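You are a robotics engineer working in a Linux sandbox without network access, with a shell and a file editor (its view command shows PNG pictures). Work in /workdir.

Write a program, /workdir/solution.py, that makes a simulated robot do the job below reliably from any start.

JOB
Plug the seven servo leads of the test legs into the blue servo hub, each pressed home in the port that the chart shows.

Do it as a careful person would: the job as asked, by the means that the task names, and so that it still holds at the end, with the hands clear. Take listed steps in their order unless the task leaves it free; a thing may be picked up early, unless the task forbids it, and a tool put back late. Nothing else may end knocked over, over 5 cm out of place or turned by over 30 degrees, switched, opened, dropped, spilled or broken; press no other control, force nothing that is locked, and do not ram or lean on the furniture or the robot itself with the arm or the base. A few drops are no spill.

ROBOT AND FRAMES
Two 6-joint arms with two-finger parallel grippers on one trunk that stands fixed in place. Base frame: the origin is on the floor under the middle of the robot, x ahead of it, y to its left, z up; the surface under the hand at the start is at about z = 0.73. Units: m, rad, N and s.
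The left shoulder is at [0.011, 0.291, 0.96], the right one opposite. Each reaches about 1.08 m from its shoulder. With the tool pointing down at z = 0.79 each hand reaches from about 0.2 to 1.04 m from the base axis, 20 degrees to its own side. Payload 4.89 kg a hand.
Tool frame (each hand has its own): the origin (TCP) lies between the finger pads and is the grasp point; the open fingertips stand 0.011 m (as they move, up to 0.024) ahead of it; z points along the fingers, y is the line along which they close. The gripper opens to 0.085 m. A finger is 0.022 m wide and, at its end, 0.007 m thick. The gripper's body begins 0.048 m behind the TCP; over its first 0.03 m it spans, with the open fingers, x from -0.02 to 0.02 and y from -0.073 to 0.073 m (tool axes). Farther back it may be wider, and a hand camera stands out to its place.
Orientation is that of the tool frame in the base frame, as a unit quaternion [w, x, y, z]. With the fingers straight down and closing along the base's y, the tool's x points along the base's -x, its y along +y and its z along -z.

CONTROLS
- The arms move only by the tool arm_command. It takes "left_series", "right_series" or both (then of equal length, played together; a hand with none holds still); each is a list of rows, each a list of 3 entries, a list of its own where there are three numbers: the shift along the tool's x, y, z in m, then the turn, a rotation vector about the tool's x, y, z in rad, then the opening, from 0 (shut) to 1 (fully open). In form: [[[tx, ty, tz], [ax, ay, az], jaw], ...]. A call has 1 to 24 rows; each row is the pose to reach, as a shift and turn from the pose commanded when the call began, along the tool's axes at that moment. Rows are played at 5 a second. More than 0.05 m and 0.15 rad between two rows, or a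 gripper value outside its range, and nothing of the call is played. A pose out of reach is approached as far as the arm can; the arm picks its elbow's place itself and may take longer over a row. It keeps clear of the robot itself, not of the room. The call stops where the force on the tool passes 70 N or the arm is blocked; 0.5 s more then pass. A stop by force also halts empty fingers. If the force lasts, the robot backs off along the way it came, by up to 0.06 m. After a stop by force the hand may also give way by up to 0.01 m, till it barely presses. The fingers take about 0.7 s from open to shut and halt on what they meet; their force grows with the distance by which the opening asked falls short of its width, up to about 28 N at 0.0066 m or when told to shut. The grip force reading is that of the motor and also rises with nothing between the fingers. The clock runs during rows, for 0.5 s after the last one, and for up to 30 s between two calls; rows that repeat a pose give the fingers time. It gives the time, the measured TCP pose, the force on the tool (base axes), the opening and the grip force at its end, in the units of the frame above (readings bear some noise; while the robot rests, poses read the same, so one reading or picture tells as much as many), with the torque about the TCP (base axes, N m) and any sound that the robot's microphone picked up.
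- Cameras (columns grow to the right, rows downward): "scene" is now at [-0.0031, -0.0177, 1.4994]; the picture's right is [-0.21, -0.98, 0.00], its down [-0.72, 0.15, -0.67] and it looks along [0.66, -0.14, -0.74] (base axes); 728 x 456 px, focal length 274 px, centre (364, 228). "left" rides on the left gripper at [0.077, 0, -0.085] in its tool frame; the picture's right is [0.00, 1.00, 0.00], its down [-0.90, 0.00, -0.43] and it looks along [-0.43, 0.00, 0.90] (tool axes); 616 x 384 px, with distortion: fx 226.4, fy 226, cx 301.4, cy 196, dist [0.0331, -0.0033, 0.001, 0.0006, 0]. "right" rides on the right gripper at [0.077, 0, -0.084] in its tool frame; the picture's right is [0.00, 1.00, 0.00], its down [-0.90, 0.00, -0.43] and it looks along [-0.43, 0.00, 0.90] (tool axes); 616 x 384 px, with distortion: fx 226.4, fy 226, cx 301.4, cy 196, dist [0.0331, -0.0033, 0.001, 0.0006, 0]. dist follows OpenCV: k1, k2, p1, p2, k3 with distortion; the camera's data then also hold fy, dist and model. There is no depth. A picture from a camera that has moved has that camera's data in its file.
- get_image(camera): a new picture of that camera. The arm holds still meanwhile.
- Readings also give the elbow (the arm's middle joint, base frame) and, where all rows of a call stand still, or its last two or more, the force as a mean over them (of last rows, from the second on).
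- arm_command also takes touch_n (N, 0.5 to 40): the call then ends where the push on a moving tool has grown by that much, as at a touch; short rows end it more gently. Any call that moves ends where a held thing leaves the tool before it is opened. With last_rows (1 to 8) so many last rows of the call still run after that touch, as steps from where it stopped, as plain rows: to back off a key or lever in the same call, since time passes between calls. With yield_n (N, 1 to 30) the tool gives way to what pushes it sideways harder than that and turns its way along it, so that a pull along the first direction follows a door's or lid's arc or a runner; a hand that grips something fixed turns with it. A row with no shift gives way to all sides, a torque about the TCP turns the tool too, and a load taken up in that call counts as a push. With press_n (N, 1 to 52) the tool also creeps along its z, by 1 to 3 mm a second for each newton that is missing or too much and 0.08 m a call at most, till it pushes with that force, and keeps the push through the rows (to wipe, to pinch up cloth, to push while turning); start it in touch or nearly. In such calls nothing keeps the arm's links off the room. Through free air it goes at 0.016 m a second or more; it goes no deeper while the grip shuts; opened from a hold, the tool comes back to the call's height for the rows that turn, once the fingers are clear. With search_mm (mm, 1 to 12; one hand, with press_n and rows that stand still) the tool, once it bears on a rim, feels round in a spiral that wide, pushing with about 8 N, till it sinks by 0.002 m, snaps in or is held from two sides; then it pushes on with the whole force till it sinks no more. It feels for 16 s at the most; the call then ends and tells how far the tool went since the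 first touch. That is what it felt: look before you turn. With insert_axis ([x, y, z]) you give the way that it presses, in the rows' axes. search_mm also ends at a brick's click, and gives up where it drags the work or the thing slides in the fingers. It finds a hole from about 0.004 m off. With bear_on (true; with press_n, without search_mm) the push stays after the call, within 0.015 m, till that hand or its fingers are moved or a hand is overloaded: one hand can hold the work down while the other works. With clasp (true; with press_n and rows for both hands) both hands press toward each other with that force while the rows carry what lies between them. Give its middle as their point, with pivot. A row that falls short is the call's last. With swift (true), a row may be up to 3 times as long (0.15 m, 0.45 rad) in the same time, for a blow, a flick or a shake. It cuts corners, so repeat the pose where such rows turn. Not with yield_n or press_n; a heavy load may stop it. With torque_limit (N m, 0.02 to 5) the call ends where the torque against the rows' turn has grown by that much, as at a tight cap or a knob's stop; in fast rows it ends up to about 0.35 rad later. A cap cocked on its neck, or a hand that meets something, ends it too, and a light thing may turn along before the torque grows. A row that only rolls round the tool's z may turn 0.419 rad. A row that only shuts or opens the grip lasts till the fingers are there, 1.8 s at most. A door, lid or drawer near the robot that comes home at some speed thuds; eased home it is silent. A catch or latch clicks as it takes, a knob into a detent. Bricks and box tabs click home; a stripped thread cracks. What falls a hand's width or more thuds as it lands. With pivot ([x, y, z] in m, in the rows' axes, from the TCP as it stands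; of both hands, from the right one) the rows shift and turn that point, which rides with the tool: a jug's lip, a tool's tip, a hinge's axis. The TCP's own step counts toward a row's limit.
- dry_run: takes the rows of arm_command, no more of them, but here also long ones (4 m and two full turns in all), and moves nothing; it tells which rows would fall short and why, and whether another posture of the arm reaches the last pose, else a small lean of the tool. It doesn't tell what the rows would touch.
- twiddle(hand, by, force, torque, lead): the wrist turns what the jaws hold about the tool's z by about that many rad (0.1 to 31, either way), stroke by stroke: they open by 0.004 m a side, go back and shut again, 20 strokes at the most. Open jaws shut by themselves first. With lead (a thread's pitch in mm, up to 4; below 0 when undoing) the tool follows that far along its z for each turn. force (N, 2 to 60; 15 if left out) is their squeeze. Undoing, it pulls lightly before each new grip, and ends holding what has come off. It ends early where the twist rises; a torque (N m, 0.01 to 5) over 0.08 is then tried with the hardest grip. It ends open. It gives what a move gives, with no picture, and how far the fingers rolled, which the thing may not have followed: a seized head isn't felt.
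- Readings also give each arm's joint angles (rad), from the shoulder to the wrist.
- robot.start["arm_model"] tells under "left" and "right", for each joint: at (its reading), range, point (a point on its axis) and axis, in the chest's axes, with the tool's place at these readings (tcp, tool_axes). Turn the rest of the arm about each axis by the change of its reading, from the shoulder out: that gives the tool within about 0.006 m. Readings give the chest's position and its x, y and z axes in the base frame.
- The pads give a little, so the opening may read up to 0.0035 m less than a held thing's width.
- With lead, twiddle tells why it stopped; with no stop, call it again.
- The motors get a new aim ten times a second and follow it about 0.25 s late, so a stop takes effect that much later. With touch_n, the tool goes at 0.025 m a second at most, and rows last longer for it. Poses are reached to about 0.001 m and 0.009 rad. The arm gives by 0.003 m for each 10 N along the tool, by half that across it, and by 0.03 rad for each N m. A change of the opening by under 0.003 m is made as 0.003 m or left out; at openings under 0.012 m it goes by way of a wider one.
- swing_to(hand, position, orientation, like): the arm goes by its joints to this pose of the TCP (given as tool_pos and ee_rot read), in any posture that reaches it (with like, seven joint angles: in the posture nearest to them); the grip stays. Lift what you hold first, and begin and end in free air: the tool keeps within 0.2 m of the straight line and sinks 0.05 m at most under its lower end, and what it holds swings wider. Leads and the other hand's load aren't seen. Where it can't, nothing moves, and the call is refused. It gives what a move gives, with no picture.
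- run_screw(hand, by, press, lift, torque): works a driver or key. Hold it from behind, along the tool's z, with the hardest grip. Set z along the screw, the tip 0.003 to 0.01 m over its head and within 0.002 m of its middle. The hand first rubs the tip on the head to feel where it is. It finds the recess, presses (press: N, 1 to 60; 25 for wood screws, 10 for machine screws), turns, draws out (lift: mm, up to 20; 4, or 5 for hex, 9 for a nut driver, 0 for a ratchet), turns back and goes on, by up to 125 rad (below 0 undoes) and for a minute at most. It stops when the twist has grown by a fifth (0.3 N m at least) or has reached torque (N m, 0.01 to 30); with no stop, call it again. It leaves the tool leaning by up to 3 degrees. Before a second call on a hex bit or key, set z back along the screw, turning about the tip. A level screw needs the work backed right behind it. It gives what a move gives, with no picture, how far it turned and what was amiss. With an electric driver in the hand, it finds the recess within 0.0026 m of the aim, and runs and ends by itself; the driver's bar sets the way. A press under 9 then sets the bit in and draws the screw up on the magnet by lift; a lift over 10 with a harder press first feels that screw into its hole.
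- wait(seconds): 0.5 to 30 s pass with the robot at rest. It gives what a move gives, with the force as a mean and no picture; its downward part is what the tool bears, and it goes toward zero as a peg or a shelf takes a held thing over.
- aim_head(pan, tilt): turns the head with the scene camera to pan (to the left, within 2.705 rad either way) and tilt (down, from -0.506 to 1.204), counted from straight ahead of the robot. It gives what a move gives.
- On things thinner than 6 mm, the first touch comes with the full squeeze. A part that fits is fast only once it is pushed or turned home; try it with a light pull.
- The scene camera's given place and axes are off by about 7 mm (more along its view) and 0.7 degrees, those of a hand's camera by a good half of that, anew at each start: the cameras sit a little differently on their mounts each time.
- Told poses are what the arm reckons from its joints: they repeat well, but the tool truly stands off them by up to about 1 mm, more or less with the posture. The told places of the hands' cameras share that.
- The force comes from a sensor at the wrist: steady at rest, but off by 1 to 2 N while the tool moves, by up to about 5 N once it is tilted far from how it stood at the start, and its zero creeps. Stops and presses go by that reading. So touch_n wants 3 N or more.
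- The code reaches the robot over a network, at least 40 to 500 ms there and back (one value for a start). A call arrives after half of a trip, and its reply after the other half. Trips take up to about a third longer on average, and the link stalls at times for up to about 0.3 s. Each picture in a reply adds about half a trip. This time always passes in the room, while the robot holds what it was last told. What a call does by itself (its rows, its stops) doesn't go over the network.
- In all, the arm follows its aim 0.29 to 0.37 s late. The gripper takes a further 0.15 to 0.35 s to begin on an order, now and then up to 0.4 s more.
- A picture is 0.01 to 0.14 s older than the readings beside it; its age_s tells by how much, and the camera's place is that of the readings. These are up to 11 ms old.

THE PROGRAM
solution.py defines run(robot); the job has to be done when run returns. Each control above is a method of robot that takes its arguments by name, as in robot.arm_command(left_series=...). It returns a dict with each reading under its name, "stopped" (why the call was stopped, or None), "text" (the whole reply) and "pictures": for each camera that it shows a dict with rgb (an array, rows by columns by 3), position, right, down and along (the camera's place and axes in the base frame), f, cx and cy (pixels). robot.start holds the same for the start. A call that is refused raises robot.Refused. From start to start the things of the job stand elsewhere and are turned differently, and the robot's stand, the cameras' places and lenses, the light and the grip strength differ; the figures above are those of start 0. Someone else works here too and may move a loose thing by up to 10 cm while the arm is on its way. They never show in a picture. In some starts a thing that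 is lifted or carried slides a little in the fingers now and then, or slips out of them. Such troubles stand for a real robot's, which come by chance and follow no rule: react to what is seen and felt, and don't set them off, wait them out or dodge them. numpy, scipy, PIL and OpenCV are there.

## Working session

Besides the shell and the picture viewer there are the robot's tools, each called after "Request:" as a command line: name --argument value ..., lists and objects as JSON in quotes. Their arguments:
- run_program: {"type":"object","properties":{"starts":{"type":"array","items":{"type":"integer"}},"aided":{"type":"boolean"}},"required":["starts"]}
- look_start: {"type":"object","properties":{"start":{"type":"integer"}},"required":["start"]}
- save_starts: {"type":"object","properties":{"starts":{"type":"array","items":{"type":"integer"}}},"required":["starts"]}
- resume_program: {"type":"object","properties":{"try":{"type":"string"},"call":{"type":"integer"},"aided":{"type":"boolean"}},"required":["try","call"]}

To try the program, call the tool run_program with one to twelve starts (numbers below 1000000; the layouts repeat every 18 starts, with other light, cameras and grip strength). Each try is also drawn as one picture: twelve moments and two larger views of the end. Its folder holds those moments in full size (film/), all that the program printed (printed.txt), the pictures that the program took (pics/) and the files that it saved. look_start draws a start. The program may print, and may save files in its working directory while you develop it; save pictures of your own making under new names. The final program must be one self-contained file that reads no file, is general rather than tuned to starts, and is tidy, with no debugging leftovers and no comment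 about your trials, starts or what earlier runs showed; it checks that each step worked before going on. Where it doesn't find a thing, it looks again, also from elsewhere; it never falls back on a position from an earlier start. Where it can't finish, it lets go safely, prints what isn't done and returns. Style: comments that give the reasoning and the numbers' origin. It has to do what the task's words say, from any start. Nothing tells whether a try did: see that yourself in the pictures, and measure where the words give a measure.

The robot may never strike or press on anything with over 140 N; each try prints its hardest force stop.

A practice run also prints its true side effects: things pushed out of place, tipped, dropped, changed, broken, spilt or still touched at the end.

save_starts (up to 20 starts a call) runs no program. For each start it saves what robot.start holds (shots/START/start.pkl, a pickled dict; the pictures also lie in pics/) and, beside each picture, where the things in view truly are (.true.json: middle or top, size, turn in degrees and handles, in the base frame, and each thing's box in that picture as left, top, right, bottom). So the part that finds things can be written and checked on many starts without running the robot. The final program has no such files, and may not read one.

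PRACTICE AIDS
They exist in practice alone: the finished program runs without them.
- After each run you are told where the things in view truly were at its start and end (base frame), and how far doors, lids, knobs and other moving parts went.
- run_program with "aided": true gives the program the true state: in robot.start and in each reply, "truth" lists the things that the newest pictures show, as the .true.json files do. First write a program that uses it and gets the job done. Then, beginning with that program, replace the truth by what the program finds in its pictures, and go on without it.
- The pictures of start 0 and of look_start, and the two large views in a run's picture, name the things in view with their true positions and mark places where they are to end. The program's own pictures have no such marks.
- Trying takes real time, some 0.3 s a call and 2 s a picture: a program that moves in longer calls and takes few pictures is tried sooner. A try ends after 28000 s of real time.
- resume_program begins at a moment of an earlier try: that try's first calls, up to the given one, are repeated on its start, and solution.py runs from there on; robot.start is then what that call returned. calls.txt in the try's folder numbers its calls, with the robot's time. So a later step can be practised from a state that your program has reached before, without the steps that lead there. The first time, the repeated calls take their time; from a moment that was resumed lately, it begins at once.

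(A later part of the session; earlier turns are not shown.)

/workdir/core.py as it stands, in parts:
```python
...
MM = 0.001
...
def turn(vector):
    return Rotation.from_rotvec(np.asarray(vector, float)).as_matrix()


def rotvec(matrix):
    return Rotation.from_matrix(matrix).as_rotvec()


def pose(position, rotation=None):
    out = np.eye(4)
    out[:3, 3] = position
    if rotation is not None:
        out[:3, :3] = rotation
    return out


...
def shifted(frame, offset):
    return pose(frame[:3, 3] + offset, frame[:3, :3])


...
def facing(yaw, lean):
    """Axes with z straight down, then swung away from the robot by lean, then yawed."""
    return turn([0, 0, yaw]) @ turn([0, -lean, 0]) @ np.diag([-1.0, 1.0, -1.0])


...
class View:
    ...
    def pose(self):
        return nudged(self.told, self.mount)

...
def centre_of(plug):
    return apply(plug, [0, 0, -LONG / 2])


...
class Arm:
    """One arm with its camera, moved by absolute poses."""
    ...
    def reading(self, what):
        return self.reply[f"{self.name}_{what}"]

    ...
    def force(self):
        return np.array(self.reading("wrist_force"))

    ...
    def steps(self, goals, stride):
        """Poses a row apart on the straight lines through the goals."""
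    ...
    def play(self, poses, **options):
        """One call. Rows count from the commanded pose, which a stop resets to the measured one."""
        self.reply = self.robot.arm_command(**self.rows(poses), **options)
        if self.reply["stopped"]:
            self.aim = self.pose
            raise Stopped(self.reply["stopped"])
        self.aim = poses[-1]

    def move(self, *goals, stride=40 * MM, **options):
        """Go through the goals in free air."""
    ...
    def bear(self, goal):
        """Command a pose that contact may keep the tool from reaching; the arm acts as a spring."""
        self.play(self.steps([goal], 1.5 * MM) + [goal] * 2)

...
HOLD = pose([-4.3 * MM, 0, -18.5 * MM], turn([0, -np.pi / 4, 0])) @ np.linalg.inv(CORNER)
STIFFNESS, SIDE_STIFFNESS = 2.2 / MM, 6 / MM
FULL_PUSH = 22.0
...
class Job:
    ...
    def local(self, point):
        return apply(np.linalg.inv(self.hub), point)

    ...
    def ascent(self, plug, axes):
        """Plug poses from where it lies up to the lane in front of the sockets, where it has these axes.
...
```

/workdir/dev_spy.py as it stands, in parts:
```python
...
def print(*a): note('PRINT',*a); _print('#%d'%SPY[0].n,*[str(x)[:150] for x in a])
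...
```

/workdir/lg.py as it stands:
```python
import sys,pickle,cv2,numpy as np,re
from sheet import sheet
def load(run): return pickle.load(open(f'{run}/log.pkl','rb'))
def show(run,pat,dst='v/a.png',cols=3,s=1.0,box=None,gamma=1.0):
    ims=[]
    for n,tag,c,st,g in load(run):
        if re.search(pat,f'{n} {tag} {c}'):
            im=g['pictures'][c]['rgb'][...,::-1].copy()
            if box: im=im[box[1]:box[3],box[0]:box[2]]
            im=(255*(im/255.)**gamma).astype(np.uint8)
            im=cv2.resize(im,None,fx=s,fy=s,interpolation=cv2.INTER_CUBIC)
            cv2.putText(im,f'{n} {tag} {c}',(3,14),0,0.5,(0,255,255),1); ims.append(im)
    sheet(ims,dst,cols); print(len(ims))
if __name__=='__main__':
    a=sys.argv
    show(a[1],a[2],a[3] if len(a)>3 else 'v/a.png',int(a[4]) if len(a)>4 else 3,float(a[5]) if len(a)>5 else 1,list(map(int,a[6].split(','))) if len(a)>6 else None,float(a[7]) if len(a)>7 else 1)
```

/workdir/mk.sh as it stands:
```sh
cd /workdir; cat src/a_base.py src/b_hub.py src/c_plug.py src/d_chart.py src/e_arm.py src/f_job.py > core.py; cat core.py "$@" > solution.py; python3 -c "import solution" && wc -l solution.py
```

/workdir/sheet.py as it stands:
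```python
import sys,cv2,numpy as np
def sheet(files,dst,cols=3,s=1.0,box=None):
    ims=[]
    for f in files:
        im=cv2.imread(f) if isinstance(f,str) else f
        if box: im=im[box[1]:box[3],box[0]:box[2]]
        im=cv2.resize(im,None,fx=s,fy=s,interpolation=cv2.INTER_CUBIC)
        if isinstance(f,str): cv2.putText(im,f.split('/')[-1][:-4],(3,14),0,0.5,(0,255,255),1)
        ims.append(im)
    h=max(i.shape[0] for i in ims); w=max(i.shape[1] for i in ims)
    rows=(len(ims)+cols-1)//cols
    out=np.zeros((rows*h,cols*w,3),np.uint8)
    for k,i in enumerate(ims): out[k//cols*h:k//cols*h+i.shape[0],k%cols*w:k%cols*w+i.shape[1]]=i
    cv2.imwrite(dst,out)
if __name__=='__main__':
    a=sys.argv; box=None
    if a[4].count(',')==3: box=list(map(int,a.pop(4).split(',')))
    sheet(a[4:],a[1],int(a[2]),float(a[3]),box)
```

View /workdir/v/a.png

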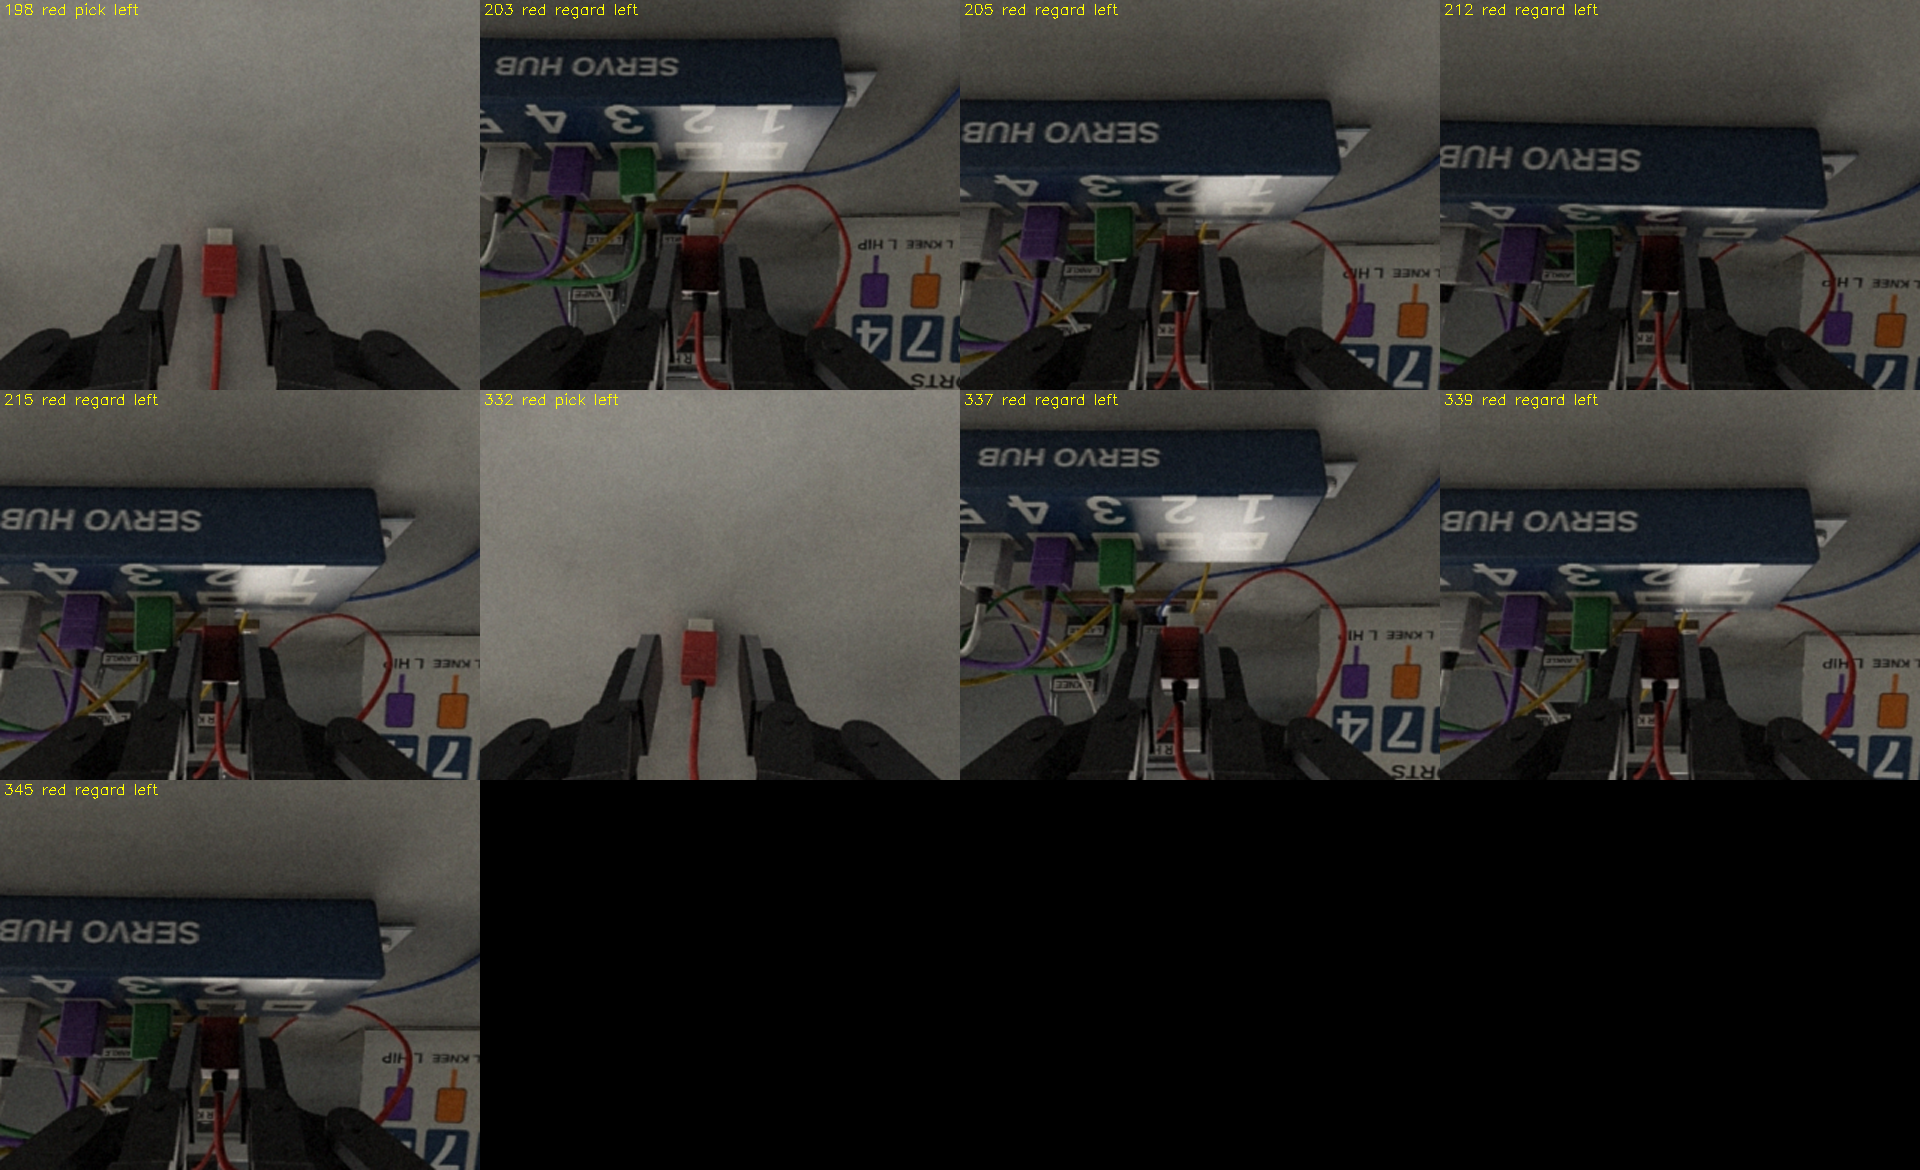

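```bash
cd /workdir && sed -n '203,212p' runs/016_start3/calls.txt | cut -c1-200; sed -n '176,182p' runs/016_start8/calls.txt | cut -c1-200; python3 - <<'E'
import pickle,numpy as np
np.set_printoptions(precision=6,suppress=True)
for s in (3,8):
    M=pickle.load(open(f'runs/016_start{s}/meta.pkl','rb')); print(s,M['left'][0].tolist(),M['left'][1].tolist())
E
python3 lg.py runs/016_start8 '^(17[0-9]) yellow (regard)|inspect' v/a.png 2 3 150,100,470,290
```

```text
203 372.5 s get_image
204 374.5 s arm_command
205 374.8 s get_image
206 376.3 s arm_command
207 378.4 s arm_command
208 380.3 s arm_command
209 382.2 s arm_command
210 384.0 s arm_command
211 385.5 s arm_command
212 385.8 s get_image
176 313.9 s arm_command
177 314.1 s get_image
178 315.7 s arm_command
179 318.1 s arm_command
180 320.0 s arm_command
181 321.9 s arm_command
182 323.9 s arm_command
3 [[0.9999991727395381, -0.0012862815552746613, 0.0, 0.5562504019381785], [0.0012862815552746613, 0.9999991727395381, 0.0, -0.09930288274883747], [0.0, 0.0, 0.9999999999999998, 0.7613444315589449], [0.0, 0.0, 0.0, 1.0]] [0.0038918264219443143, -4.186137642710838e-05, -0.0022810892590365544, 0.0010045705027903605, -0.007010092911566656, -0.003798326823767852]
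8 [[0.9999945344815286, -0.0033062073544473532, 0.0, 0.5556526126886976], [0.003306207354447353, 0.9999945344815286, 0.0, 0.05037713483089824], [0.0, 0.0, 1.0, 0.7605789835166277], [0.0, 0.0, 0.0, 1.0]] [0.002293987854709189, 0.0026080449892992626, -0.004807496060678211, -0.004470058838606314, 0.008588995028316589, -4.062743700211703e-05]
4
```

View /workdir/v/a.png

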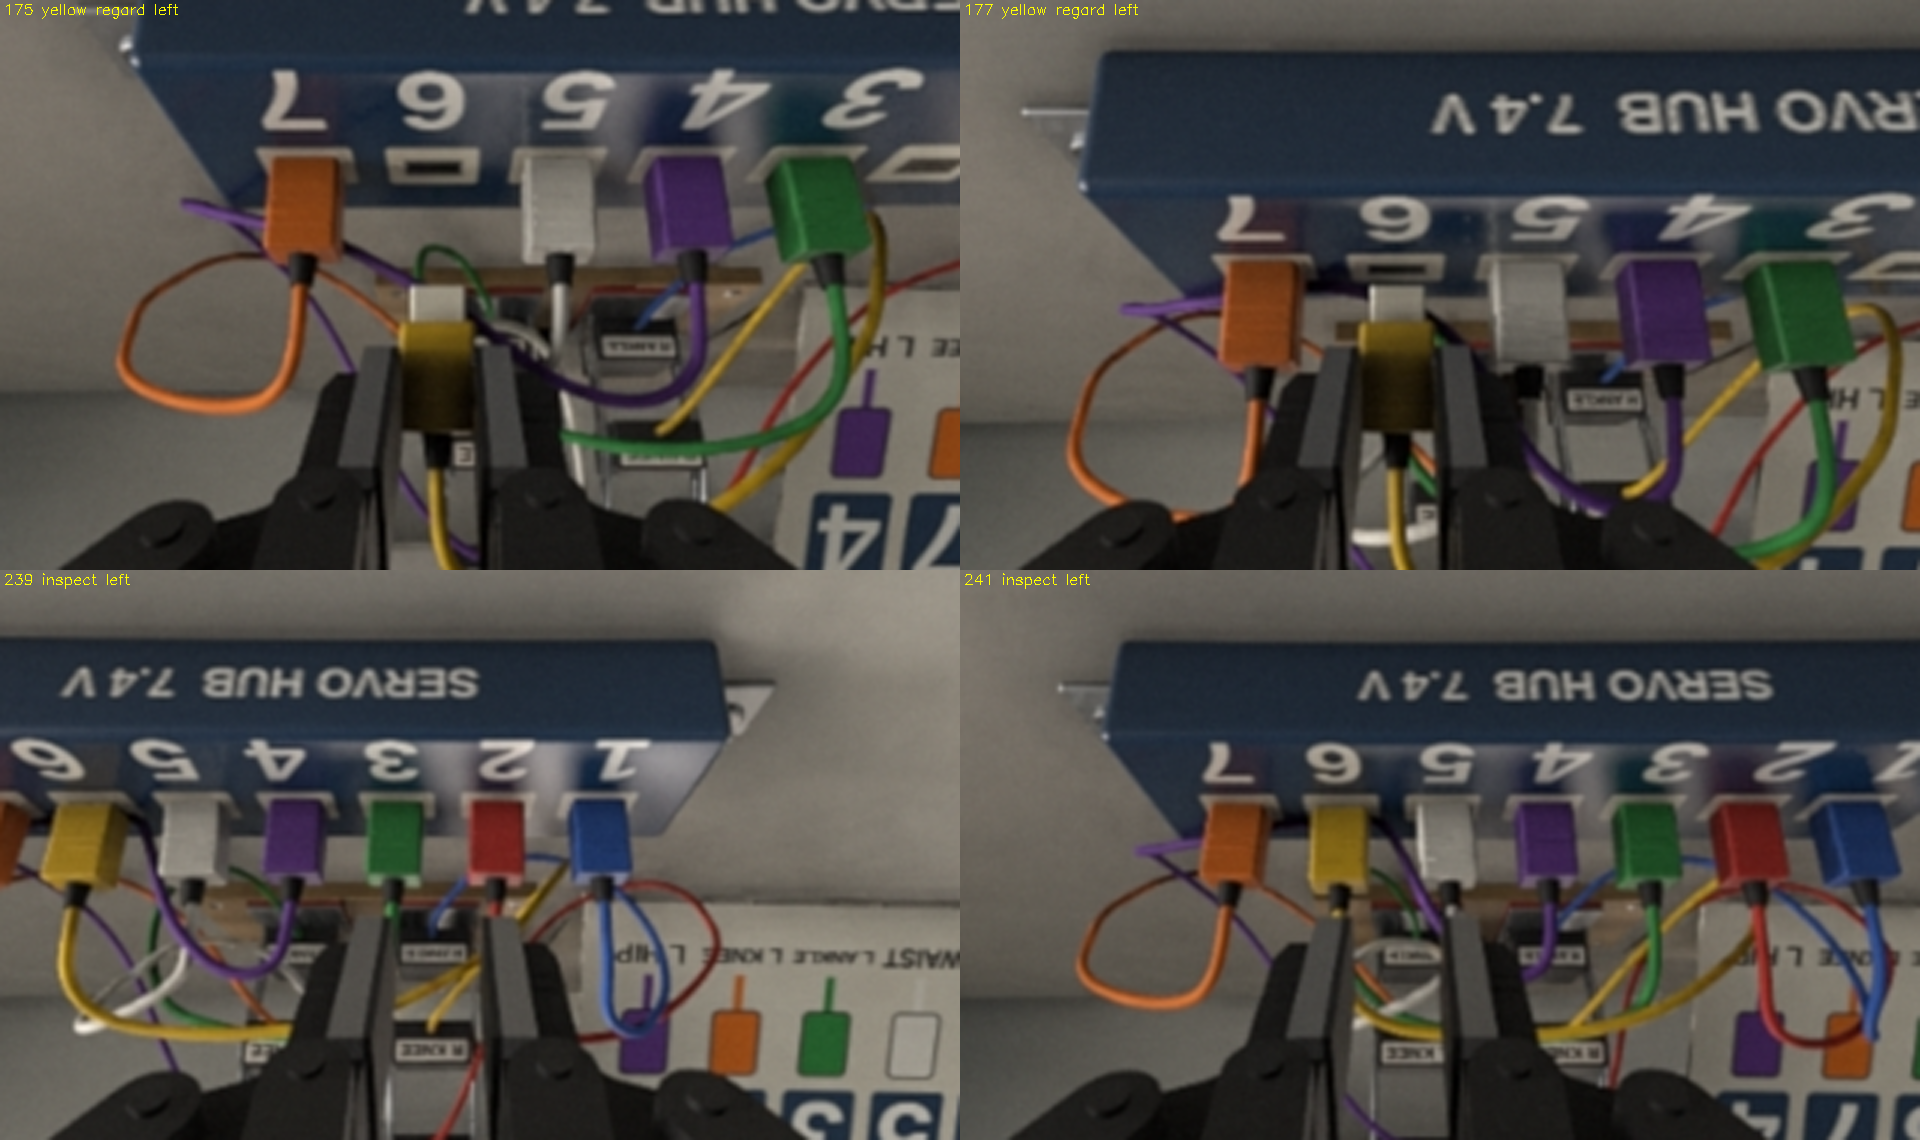

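```bash
cd /workdir && cat > x1.py <<'E'


np.set_printoptions(precision=2,suppress=True,linewidth=200)
def run(robot):
    arm=Arm(robot,'left'); arm.jaw=0
    arm.hub=pose([0.55625,-0.0993,0.76134],turn([0,0,0.00129]))
    port=arm.port(1); hold=shifted(HOLD,np.array([-0.54,-0.82,0.45])*MM)
    idle=arm.force; t0=np.array(arm.reading('torque'))
    goal=port@pose([0.5*MM,0,-4.5*MM])@hold
    def log(tag):
        p=arm.pose@np.linalg.inv(hold); f=arm.force-idle; t=np.array(arm.reading('torque'))-t0
        t=t+np.cross(arm.pose[:3,3]-p[:3,3],f)
        print(tag,1e3*(p[:3,3]-port[:3,3]),np.degrees(rotvec(p[:3,:3]@port[:3,:3].T)),'F',f,'T@shoulder mNm',(1e3*t).round(0),arm.reply.get('heard'),'%.4f'%arm.opening)
    log('0')
    for k in range(5):
        arm.bear(goal); log('push'); force=arm.force-idle
        give = np.clip(force[:2] / SIDE_STIFFNESS, -0.7 * MM, 0.7 * MM)
        goal = shifted(goal, [*give, -np.clip((FULL_PUSH - force[2]) / STIFFNESS, 0, 4 * MM)])
    for d in ([0,1,0],[0,0,0],[1,0,0],[-1,0,0],[0,-1,0],[0,0,0],[0,0,-2],[0,0,-4]):
        arm.bear(shifted(goal,np.array(d)*MM)); log(str(d))
E
sh mk.sh x1.py
```

```text
1268 solution.py
```

Request:
resume_program --try "016_start3" --call 206 --aided true

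```text
start 3: the program ran to its end; ended at 399 s after 13 calls; force stops 0; side effects: wr right hip plug is still touched; picture: runs/017_start3/film.png
truly, at the start (base frame, m): red lead middle [0.656, 0.077, 0.759]; red plug middle [0.51, 0.203, 0.735], turned 84.0 degrees; yellow lead middle [0.626, 0.055, 0.748]; yellow plug middle [0.499, 0.155, 0.735], turned 95.0 degrees; blue lead middle [0.633, 0.019, 0.735]; blue plug middle [0.511, 0.075, 0.735], turned 85.0 degrees; white lead middle [0.677, -0.104, 0.779]; white plug middle [0.649, -0.043, 0.735], turned 6.0 degrees; green lead middle [0.629, -0.216, 0.735]; green plug middle [0.503, -0.265, 0.735], turned 90.0 degrees; orange lead middle [0.656, -0.248, 0.747]; orange plug middle [0.533, -0.313, 0.735], turned 89.0 degrees; purple lead middle [0.686, -0.276, 0.759]; purple plug middle [0.565, -0.385, 0.735], turned 83.0 degrees; port chart middle [0.787, 0.271, 0.815], turned -87.0 degrees; mini servo middle [0.526, -0.56, 0.749], turned -99.0 degrees
truly, at the end (base frame, m): red lead middle [0.65, 0.0, 0.786]; red plug middle [0.556, -0.044, 0.77], turned 91.0 degrees; yellow lead middle [0.614, -0.077, 0.778]; yellow plug middle [0.556, -0.156, 0.77], turned 90.0 degrees; blue lead middle [0.633, 0.019, 0.735]; blue plug middle [0.511, 0.075, 0.735], turned 85.0 degrees; white lead middle [0.631, -0.131, 0.815]; white plug middle [0.556, -0.128, 0.771], turned 90.0 degrees; green lead middle [0.62, -0.133, 0.781]; green plug middle [0.557, -0.071, 0.771], turned 89.0 degrees; orange lead middle [0.639, -0.205, 0.773]; orange plug middle [0.556, -0.184, 0.77], turned 90.0 degrees; purple lead middle [0.631, -0.177, 0.784]; purple plug middle [0.556, -0.1, 0.77], turned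 90.0 degrees; mini servo middle [0.526, -0.56, 0.749], turned -99.0 degrees; mini servo middle [0.584, -0.56, 0.749], turned -78.0 degrees
0 [-0.56  0.15 10.12] [ 0.19 -0.13 -0.24] F [0. 0. 0.] T@shoulder mNm [0. 0. 0.] None 0.0148
push [-0.84 -0.25  7.03] [-0.39 -0.18  0.26] F [-0.2  0.3  4.9] T@shoulder mNm [18.  1. 14.] None 0.0148
push [-0.93 -0.26  5.29] [-0.32 -0.65  0.41] F [-0.5  0.5 11.2] T@shoulder mNm [ 7. 29. 20.] None 0.0148
push [-0.74 -0.38  4.63] [-0.58 -1.05  0.43] F [-1.5  2.  17.5] T@shoulder mNm [-56.  11.  19.] None 0.0148
push [-0.79 -0.36  4.36] [-0.62 -1.16  0.54] F [-1.3  2.7 20.1] T@shoulder mNm [-146.   19.  -45.] None 0.0148
push [-1.09 -0.23  3.26] [-1.   -1.16  0.25] F [-2.   1.5 20. ] T@shoulder mNm [-289.  -71.  -81.] None 0.0148
[0, 1, 0] [-1.07 -0.06  2.85] [-1.22 -1.41  0.17] F [-0.2 -1.6 20.1] T@shoulder mNm [-315.  -59.  -78.] None 0.0148
[0, 0, 0] [-1.12 -0.08  2.81] [-1.15 -1.31  0.32] F [-2.2  1.2 21.6] T@shoulder mNm [-351.  -53.  -85.] None 0.0148
[1, 0, 0] [-1.04 -0.08  2.8 ] [-1.15 -1.26  0.32] F [-4.5  2.  22.4] T@shoulder mNm [-362.  -28. -102.] None 0.0148
[-1, 0, 0] [-0.92 -0.12  2.69] [-1.05 -1.52  0.36] F [ 0.3  2.6 21. ] T@shoulder mNm [-319.  -97.  -83.] None 0.0148
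[0, -1, 0] [-0.87 -0.05  2.65] [-0.94 -1.41  0.4 ] F [-2.   3.5 21.8] T@shoulder mNm [-314. -102.  -82.] None 0.0148
[0, 0, 0] [-0.97 -0.05  2.65] [-0.94 -1.41  0.4 ] F [-1.6  3.5 21.7] T@shoulder mNm [-324.  -54.  -92.] None 0.0148
[0, 0, -2] [-0.97 -0.08  2.45] [-1.15 -1.41  0.32] F [-2.7  1.7 22.9] T@shoulder mNm [-324.  -79.  -75.] None 0.0148
[0, 0, -4] [-0.92  0.02 -0.08] [-0.58 -1.31  0.43] F [-1.  -1.1 22.4] T@shoulder mNm [63. 75. 81.] snap 0.0148
```

```bash
cd /workdir && sed -n '/^#5[0-9] /,/^#200 /p' runs/016_start9/detail.txt | grep -v "find_" | cut -c1-170 | head -24; grep -E "fit pick|located|picked" runs/016_start11/detail.txt | head -14 | cut -c1-150; python3 lg.py runs/016_start9 '^(6[4-9]|7[0-9]|11[0-9]|12[5-9]|13[01]) ' v/a.png 3 1;  python3 lg.py runs/016_start11 'white pick' v/b.png 3 3 200,130,400,290
```

```text
#55 white located c [ 0.6619 -0.0534  0.7361] yaw 2 tilt 90 up 1.00 truth [0.662, -0.053, 0.735] yaw 3.0 tilt 90
#63 PRINT white laid out from c [ 0.6619 -0.0534  0.7361] yaw 2 tilt 90 up 1.00 to c [ 0.6859 -0.1014  0.7361] yaw  right
#67   fit pick 0.28
#67 PRINT white plug: it is no longer where it was
#116 white located c [ 0.6633 -0.0813  0.7412] yaw 169 tilt 73 up -0.00 truth [0.662, -0.08, 0.741] yaw -101.0 tilt 72
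#124 PRINT white laid out from c [ 0.6633 -0.0813  0.7412] yaw 169 tilt 73 up -0.00 to c [ 0.6856 -0.1735  0.7361] yaw  right
#131 white located c [ 0.6738 -0.1681  0.7431] yaw 101 tilt 71 up -0.37 truth [0.673, -0.167, 0.743] yaw -118.0 tilt 67
#139 PRINT white laid out from c [ 0.6738 -0.1681  0.7431] yaw 101 tilt 71 up -0.37 to c [ 0.6856 -0.1735  0.7361] yaw  right
#146 white located c [ 0.678  -0.1719  0.7429] yaw 81 tilt 71 up 0.52 truth [0.677, -0.171, 0.743] yaw -126.0 tilt 67
#154 PRINT white laid out from c [ 0.678  -0.1719  0.7429] yaw 81 tilt 71 up 0.52 to c [ 0.6856 -0.1735  0.7361] yaw  right
#161 white located c [ 0.6815 -0.1547  0.736 ] yaw 108 tilt 90 up 1.00 truth [0.68, -0.154, 0.739] yaw -74.0 tilt 90
#169 PRINT white laid out from c [ 0.6815 -0.1547  0.736 ] yaw 108 tilt 90 up 1.00 to c [ 0.6699 -0.155   0.7361] yaw  left
#173   fit pick 0.50
#176 white picked c [ 0.6717 -0.1508  0.7361] yaw 168 tilt 90 up 1.00 truth [0.67, -0.151, 0.74] yaw -26.0 tilt 107 hold [-0.1307  0.      0.147 ] left 0.0152
#179   fit regard 0.20
#179 white regard [-0.1307  0.3999  3.5184] c [ 0.6067 -0.1273  0.8143] yaw 118 tilt 0 up 0.00 truth [0.605, -0.127, 0.813] yaw -90.0 tilt 17
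#181   fit regard 0.14
#181 white regard [-0.1307  0.3999  3.5184] c [ 0.6055 -0.1277  0.784 ] yaw 231 tilt 0 up -0.01 truth [0.604, -0.127, 0.782] yaw -90.0 tilt 17
#183   bear [-0.2 -0.   8.7] [-0.3  0.6  7.4]
#184   bear [-0.1 -0.2  8.6] [-1.1  1.8 14.7]
#185   bear [-0.2 -0.3  8.7] [ 0.9 -0.5 20.1]
#186   fit regard 0.14
#186 white regard [-0.1307  0.3999  3.5184] c [ 0.6059 -0.1279  0.7798] yaw 264 tilt 1 up -0.02 truth [0.605, -0.127, 0.778] yaw -90.0 tilt 16
#189   fit regard 0.20
#55 white located c [ 0.6305 -0.048   0.736 ] yaw -3 tilt 90 up 1.00 truth [0.631, -0.048, 0.735] yaw -3.0 tilt 90
#67   fit pick 0.48
#75 white located c [ 0.63   -0.0479  0.736 ] yaw -2 tilt 90 up 1.00 truth [0.631, -0.048, 0.735] yaw -2.0 tilt 90
#87   fit pick 0.48
#95 white located c [ 0.6294 -0.0477  0.736 ] yaw -1 tilt 90 up 1.00 truth [0.63, -0.047, 0.735] yaw -1.0 tilt 90
#110 white located c [ 0.6305 -0.0575  0.7353] yaw 4 tilt 90 up 1.00 truth [0.631, -0.058, 0.735] yaw 4.0 tilt 90
#121   fit pick 0.24
#210 white located c [ 0.6841 -0.1558  0.7353] yaw 11 tilt 90 up 1.00 truth [0.725, 0.035, 0.752] yaw -111.0 tilt 55
#297 white located c [ 0.6973 -0.1496  0.7353] yaw 191 tilt 90 up 1.00 truth [0.725, 0.035, 0.752] yaw -111.0 tilt 55
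#312 green located c [ 0.4965 -0.1868  0.7353] yaw 94 tilt 90 up 1.00 truth [0.497, -0.188, 0.735] yaw 94.0 tilt 90
#323   fit pick 0.54
#326 green picked c [ 0.4988 -0.1877  0.7353] yaw 80 tilt 90 up 1.00 truth [0.499, -0.189, 0.736] yaw 80.0 tilt 90 hold [-0.073  0.    -0.155] right 0
#345 purple located c [ 0.5536 -0.3687  0.7353] yaw 103 tilt 90 up 1.00 truth [0.554, -0.369, 0.735] yaw 103.0 tilt 90
#349   fit pick 0.85
10
3
```

View /workdir/v/a.png

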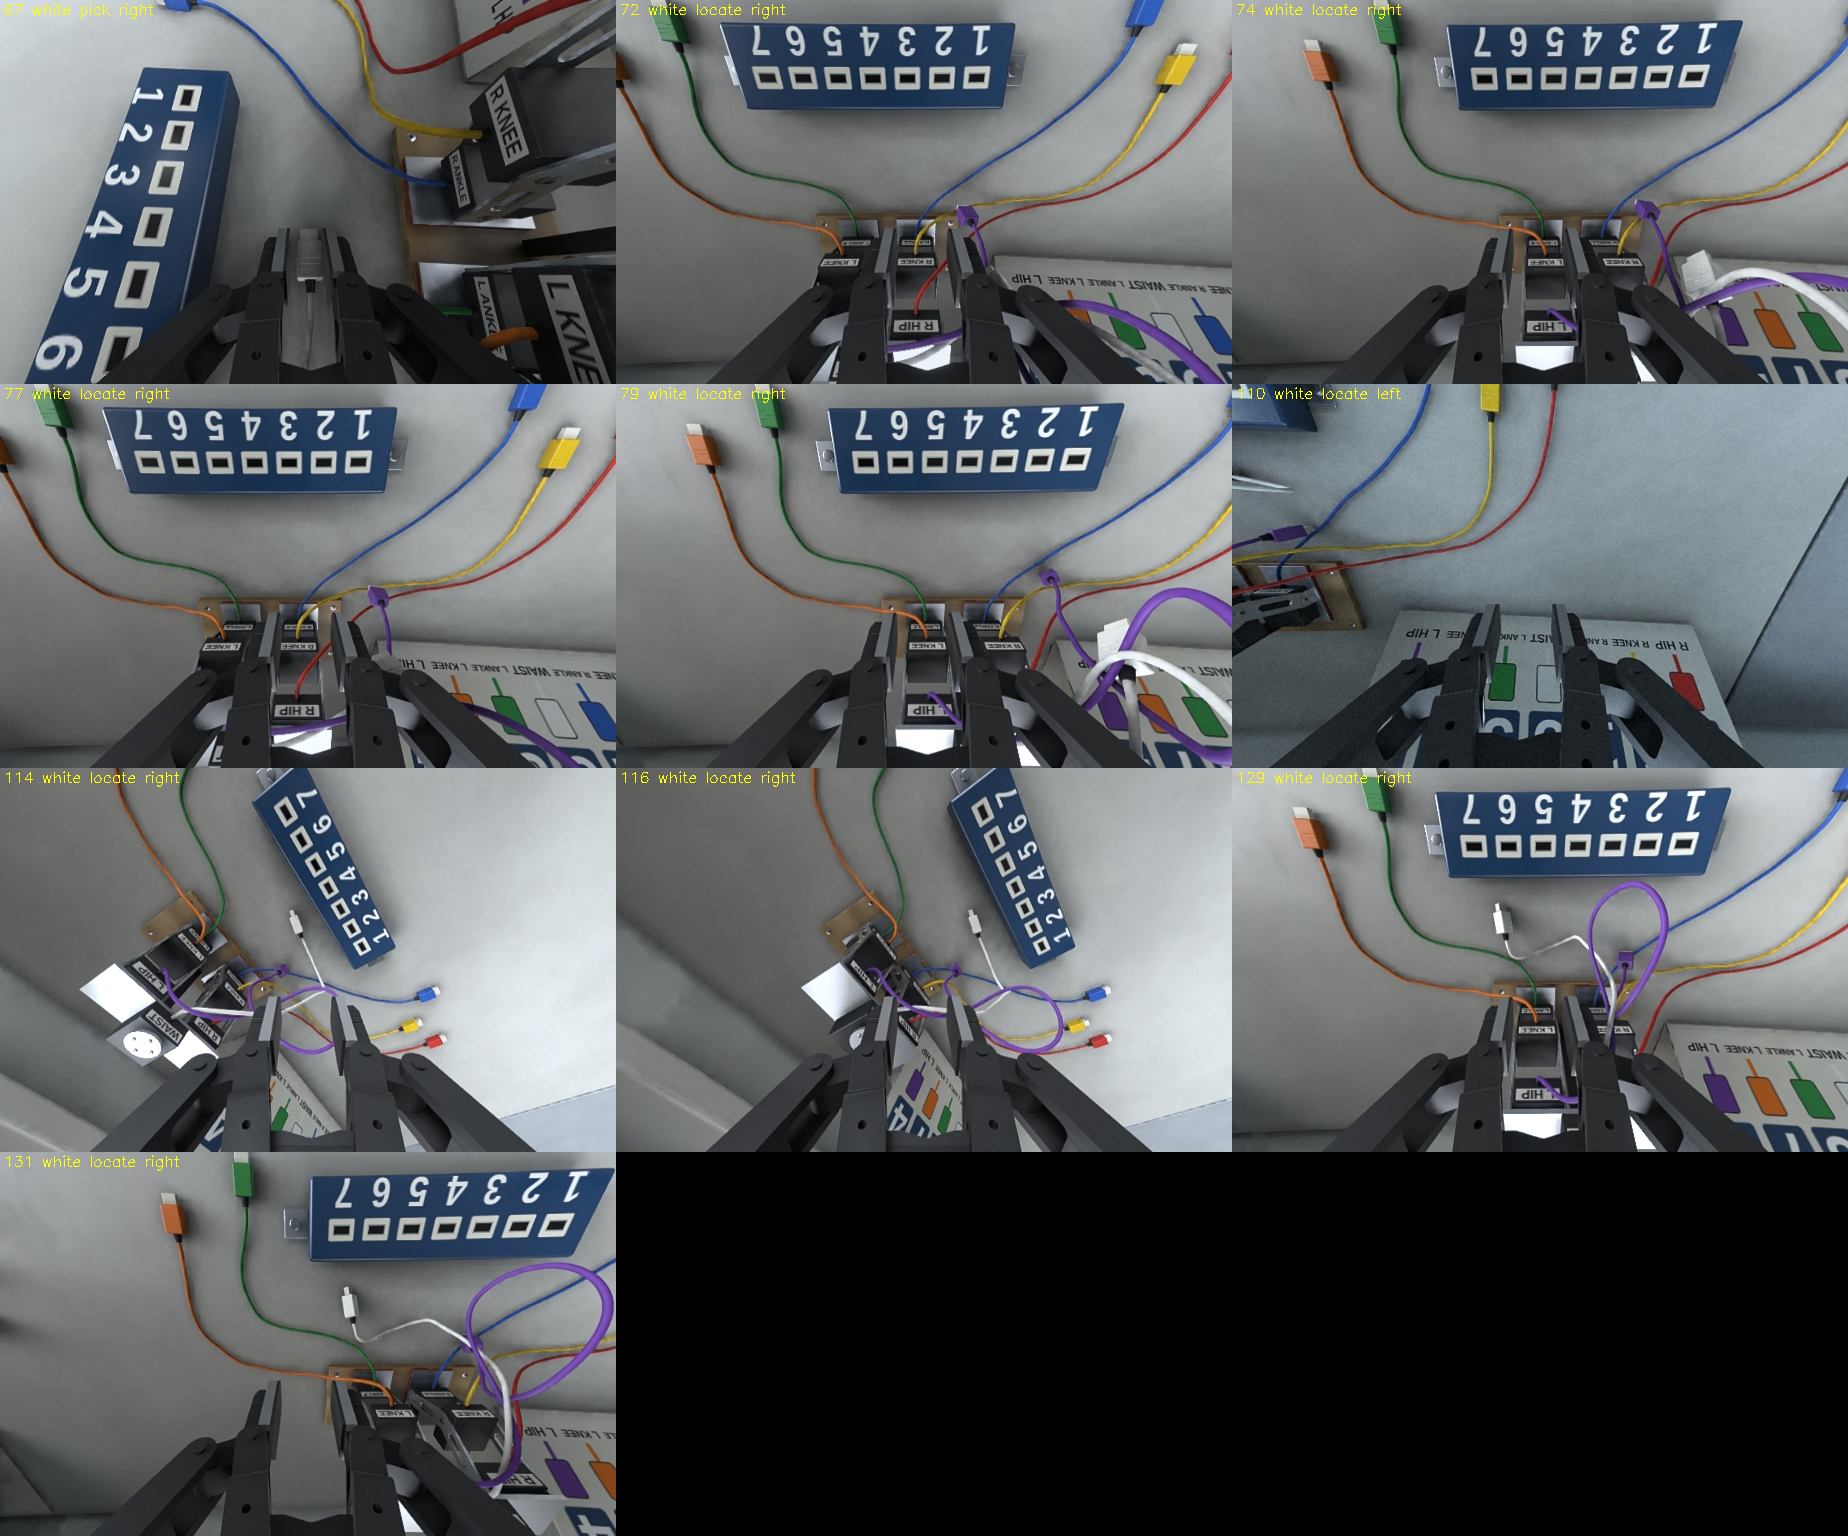

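View /workdir/v/b.png

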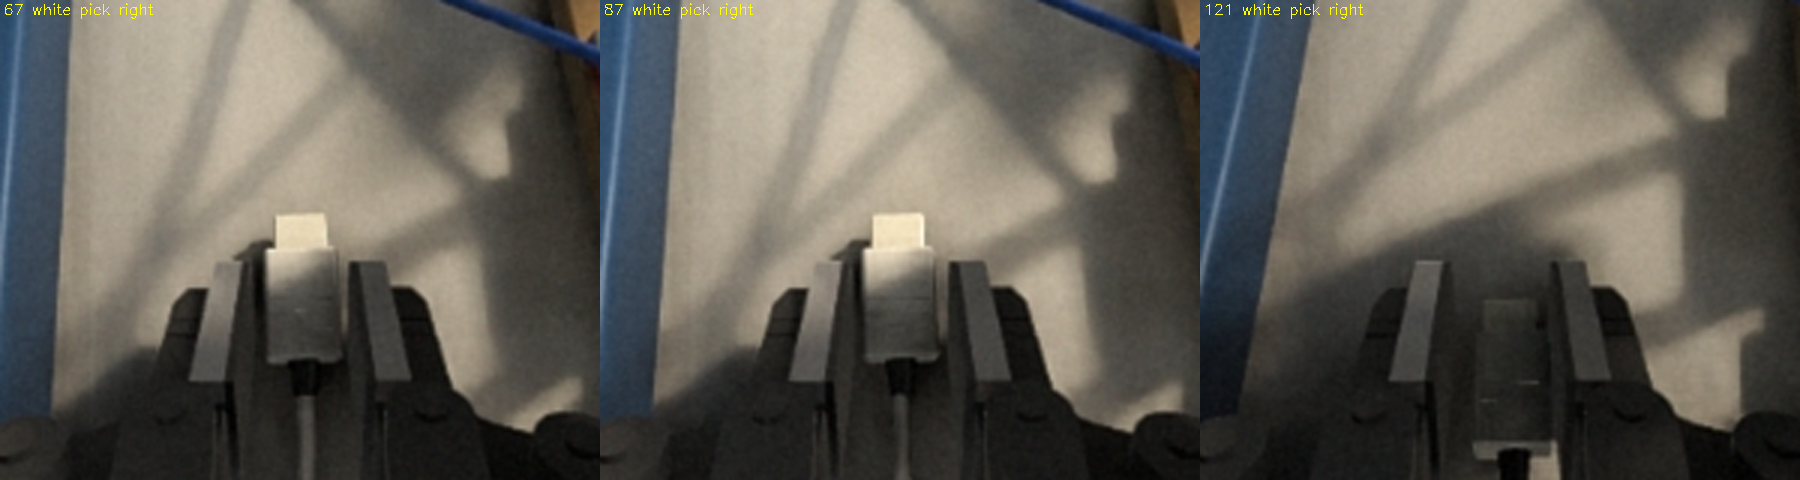

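```bash
cd /workdir && python3 - <<'E'
import pickle,numpy as np
M=pickle.load(open(f'runs/016_start6/meta.pkl','rb')); print(M['right'][0][:3,3],M['left'][0][:3,3])
E
cat > x2.py <<'E'


np.set_printoptions(precision=2,suppress=True,linewidth=200)
def run(robot):
    J=Job(robot); arm=J.right; arm.jaw=0
    arm.hub=J.hub=J.left.hub=pose([0.606,0.05,0.7596]); J.legs=J.hub@pose([0.198,0,-0.03])
    port=arm.port(4); hold=HOLD; plug=arm.pose@np.linalg.inv(HOLD)
    J.left.move(pose([0.5,0.36,1.0],facing(-0.6,0.3)),pose([0.62,0.29,0.93],facing(-1.45,0.9)))
    idle=arm.force
    lane = [port @ pose([0.02, 0, -0.055]), port @ pose([0, 0, -0.04])]
    P=arm.steps([e@hold for e in J.ascent(plug,port[:3,:3])+lane],25*MM)
    for k in range(0,len(P),3):
        arm.play(P[k:k+3]+P[k:k+3][-1:])
        g=robot.get_image(camera='left'); t=[t for t in g['truth'] if t['name']=='white plug']
        p=arm.pose@np.linalg.inv(hold)
        print(k,1e3*J.local(p[:3,3]),arm.force-idle,1e3*(np.array(t[0]['centre'])-centre_of(p))@p[:3,:3] if t else '')
E
sh mk.sh x2.py
```

```text
[0.60701475 0.04939518 0.75957746] [0.60604047 0.0508744  0.76103788]
1264 solution.py
```

Request:
resume_program --try "016_start6" --call 71 --aided true

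```text
start 6: the program ran to its end; ended at 141 s after 21 calls; force stops 0; side effects: wr waist plug is still touched; picture: runs/018_start6/film.png
truly, at the start (base frame, m): red lead middle [0.705, 0.22, 0.759]; red plug middle [0.549, 0.316, 0.735], turned 93.0 degrees; yellow lead middle [0.701, 0.201, 0.747]; yellow plug middle [0.578, 0.268, 0.735], turned 96.0 degrees; blue lead middle [0.67, 0.157, 0.735]; blue plug middle [0.539, 0.19, 0.735], turned 95.0 degrees; white lead middle [0.717, 0.036, 0.779]; white plug middle [0.686, 0.091, 0.735], turned -3.0 degrees; green lead middle [0.674, -0.065, 0.735]; green plug middle [0.547, -0.119, 0.735], turned 85.0 degrees; orange lead middle [0.702, -0.098, 0.747]; orange plug middle [0.577, -0.162, 0.735], turned 92.0 degrees; purple lead middle [0.713, -0.119, 0.759]; purple plug middle [0.562, -0.206, 0.735], turned 86.0 degrees; mini servo middle [0.576, -0.41, 0.749], turned -99.0 degrees; port chart middle [0.906, 0.267, 0.815], turned -87.0 degrees
truly, at the end (base frame, m): red lead middle [0.708, 0.219, 0.758]; red plug middle [0.549, 0.316, 0.735], turned 92.0 degrees; yellow lead middle [0.703, 0.2, 0.746]; yellow plug middle [0.578, 0.268, 0.735], turned 96.0 degrees; blue lead middle [0.67, 0.157, 0.735]; blue plug middle [0.539, 0.19, 0.735], turned 95.0 degrees; white lead middle [0.666, 0.003, 0.854]; white plug middle [0.605, 0.023, 0.822], turned 90.0 degrees; green lead middle [0.674, -0.065, 0.735]; green plug middle [0.547, -0.119, 0.735], turned 85.0 degrees; orange lead middle [0.711, -0.104, 0.746]; orange plug middle [0.577, -0.162, 0.735], turned 92.0 degrees; purple lead middle [0.713, -0.119, 0.759]; purple plug middle [0.562, -0.206, 0.735], turned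 86.0 degrees; port chart middle [0.906, 0.267, 0.815], turned -87.0 degrees; mini servo middle [0.576, -0.41, 0.749], turned -99.0 degrees
0 [81.24 46.99 31.55] [-0.1 -0.2 -1. ] [ -0.12  -0.47 -11.1 ]
3 [40.34 46.69 50.35] [ 0.9  0.2 -0.6] [  1.08  -0.6  -10.81]
6 [26.71 46.65 47.66] [ 1.3  0.  -0.4] [  1.34  -0.79 -10.42]
9 [14.38 45.72 46.03] [ 2.   0.6 -0.5] [  0.99  -0.27 -10.87]
12 [ 4.   44.58 46.36] [2.7 1.  0.3] [  0.87   0.08 -10.78]
15 [-4.76 43.96 47.83] [3.9 1.6 0.6] [  1.95   0.72 -10.95]
18 [-11.74  44.49  51.49] [4.4 2.5 2. ] [  1.19   0.41 -11.49]
21 [-19.49  46.28  57.47] [4.4 3.2 2.2] [  1.5    0.73 -10.93]
24 [-19.69 -28.23  55.37] [4.8 3.4 2.9] [  1.3    1.28 -11.03]
27 [  0.31 -28.23  39.57] [4.3 3.5 2.6] [  1.3    1.28 -11.83]
```

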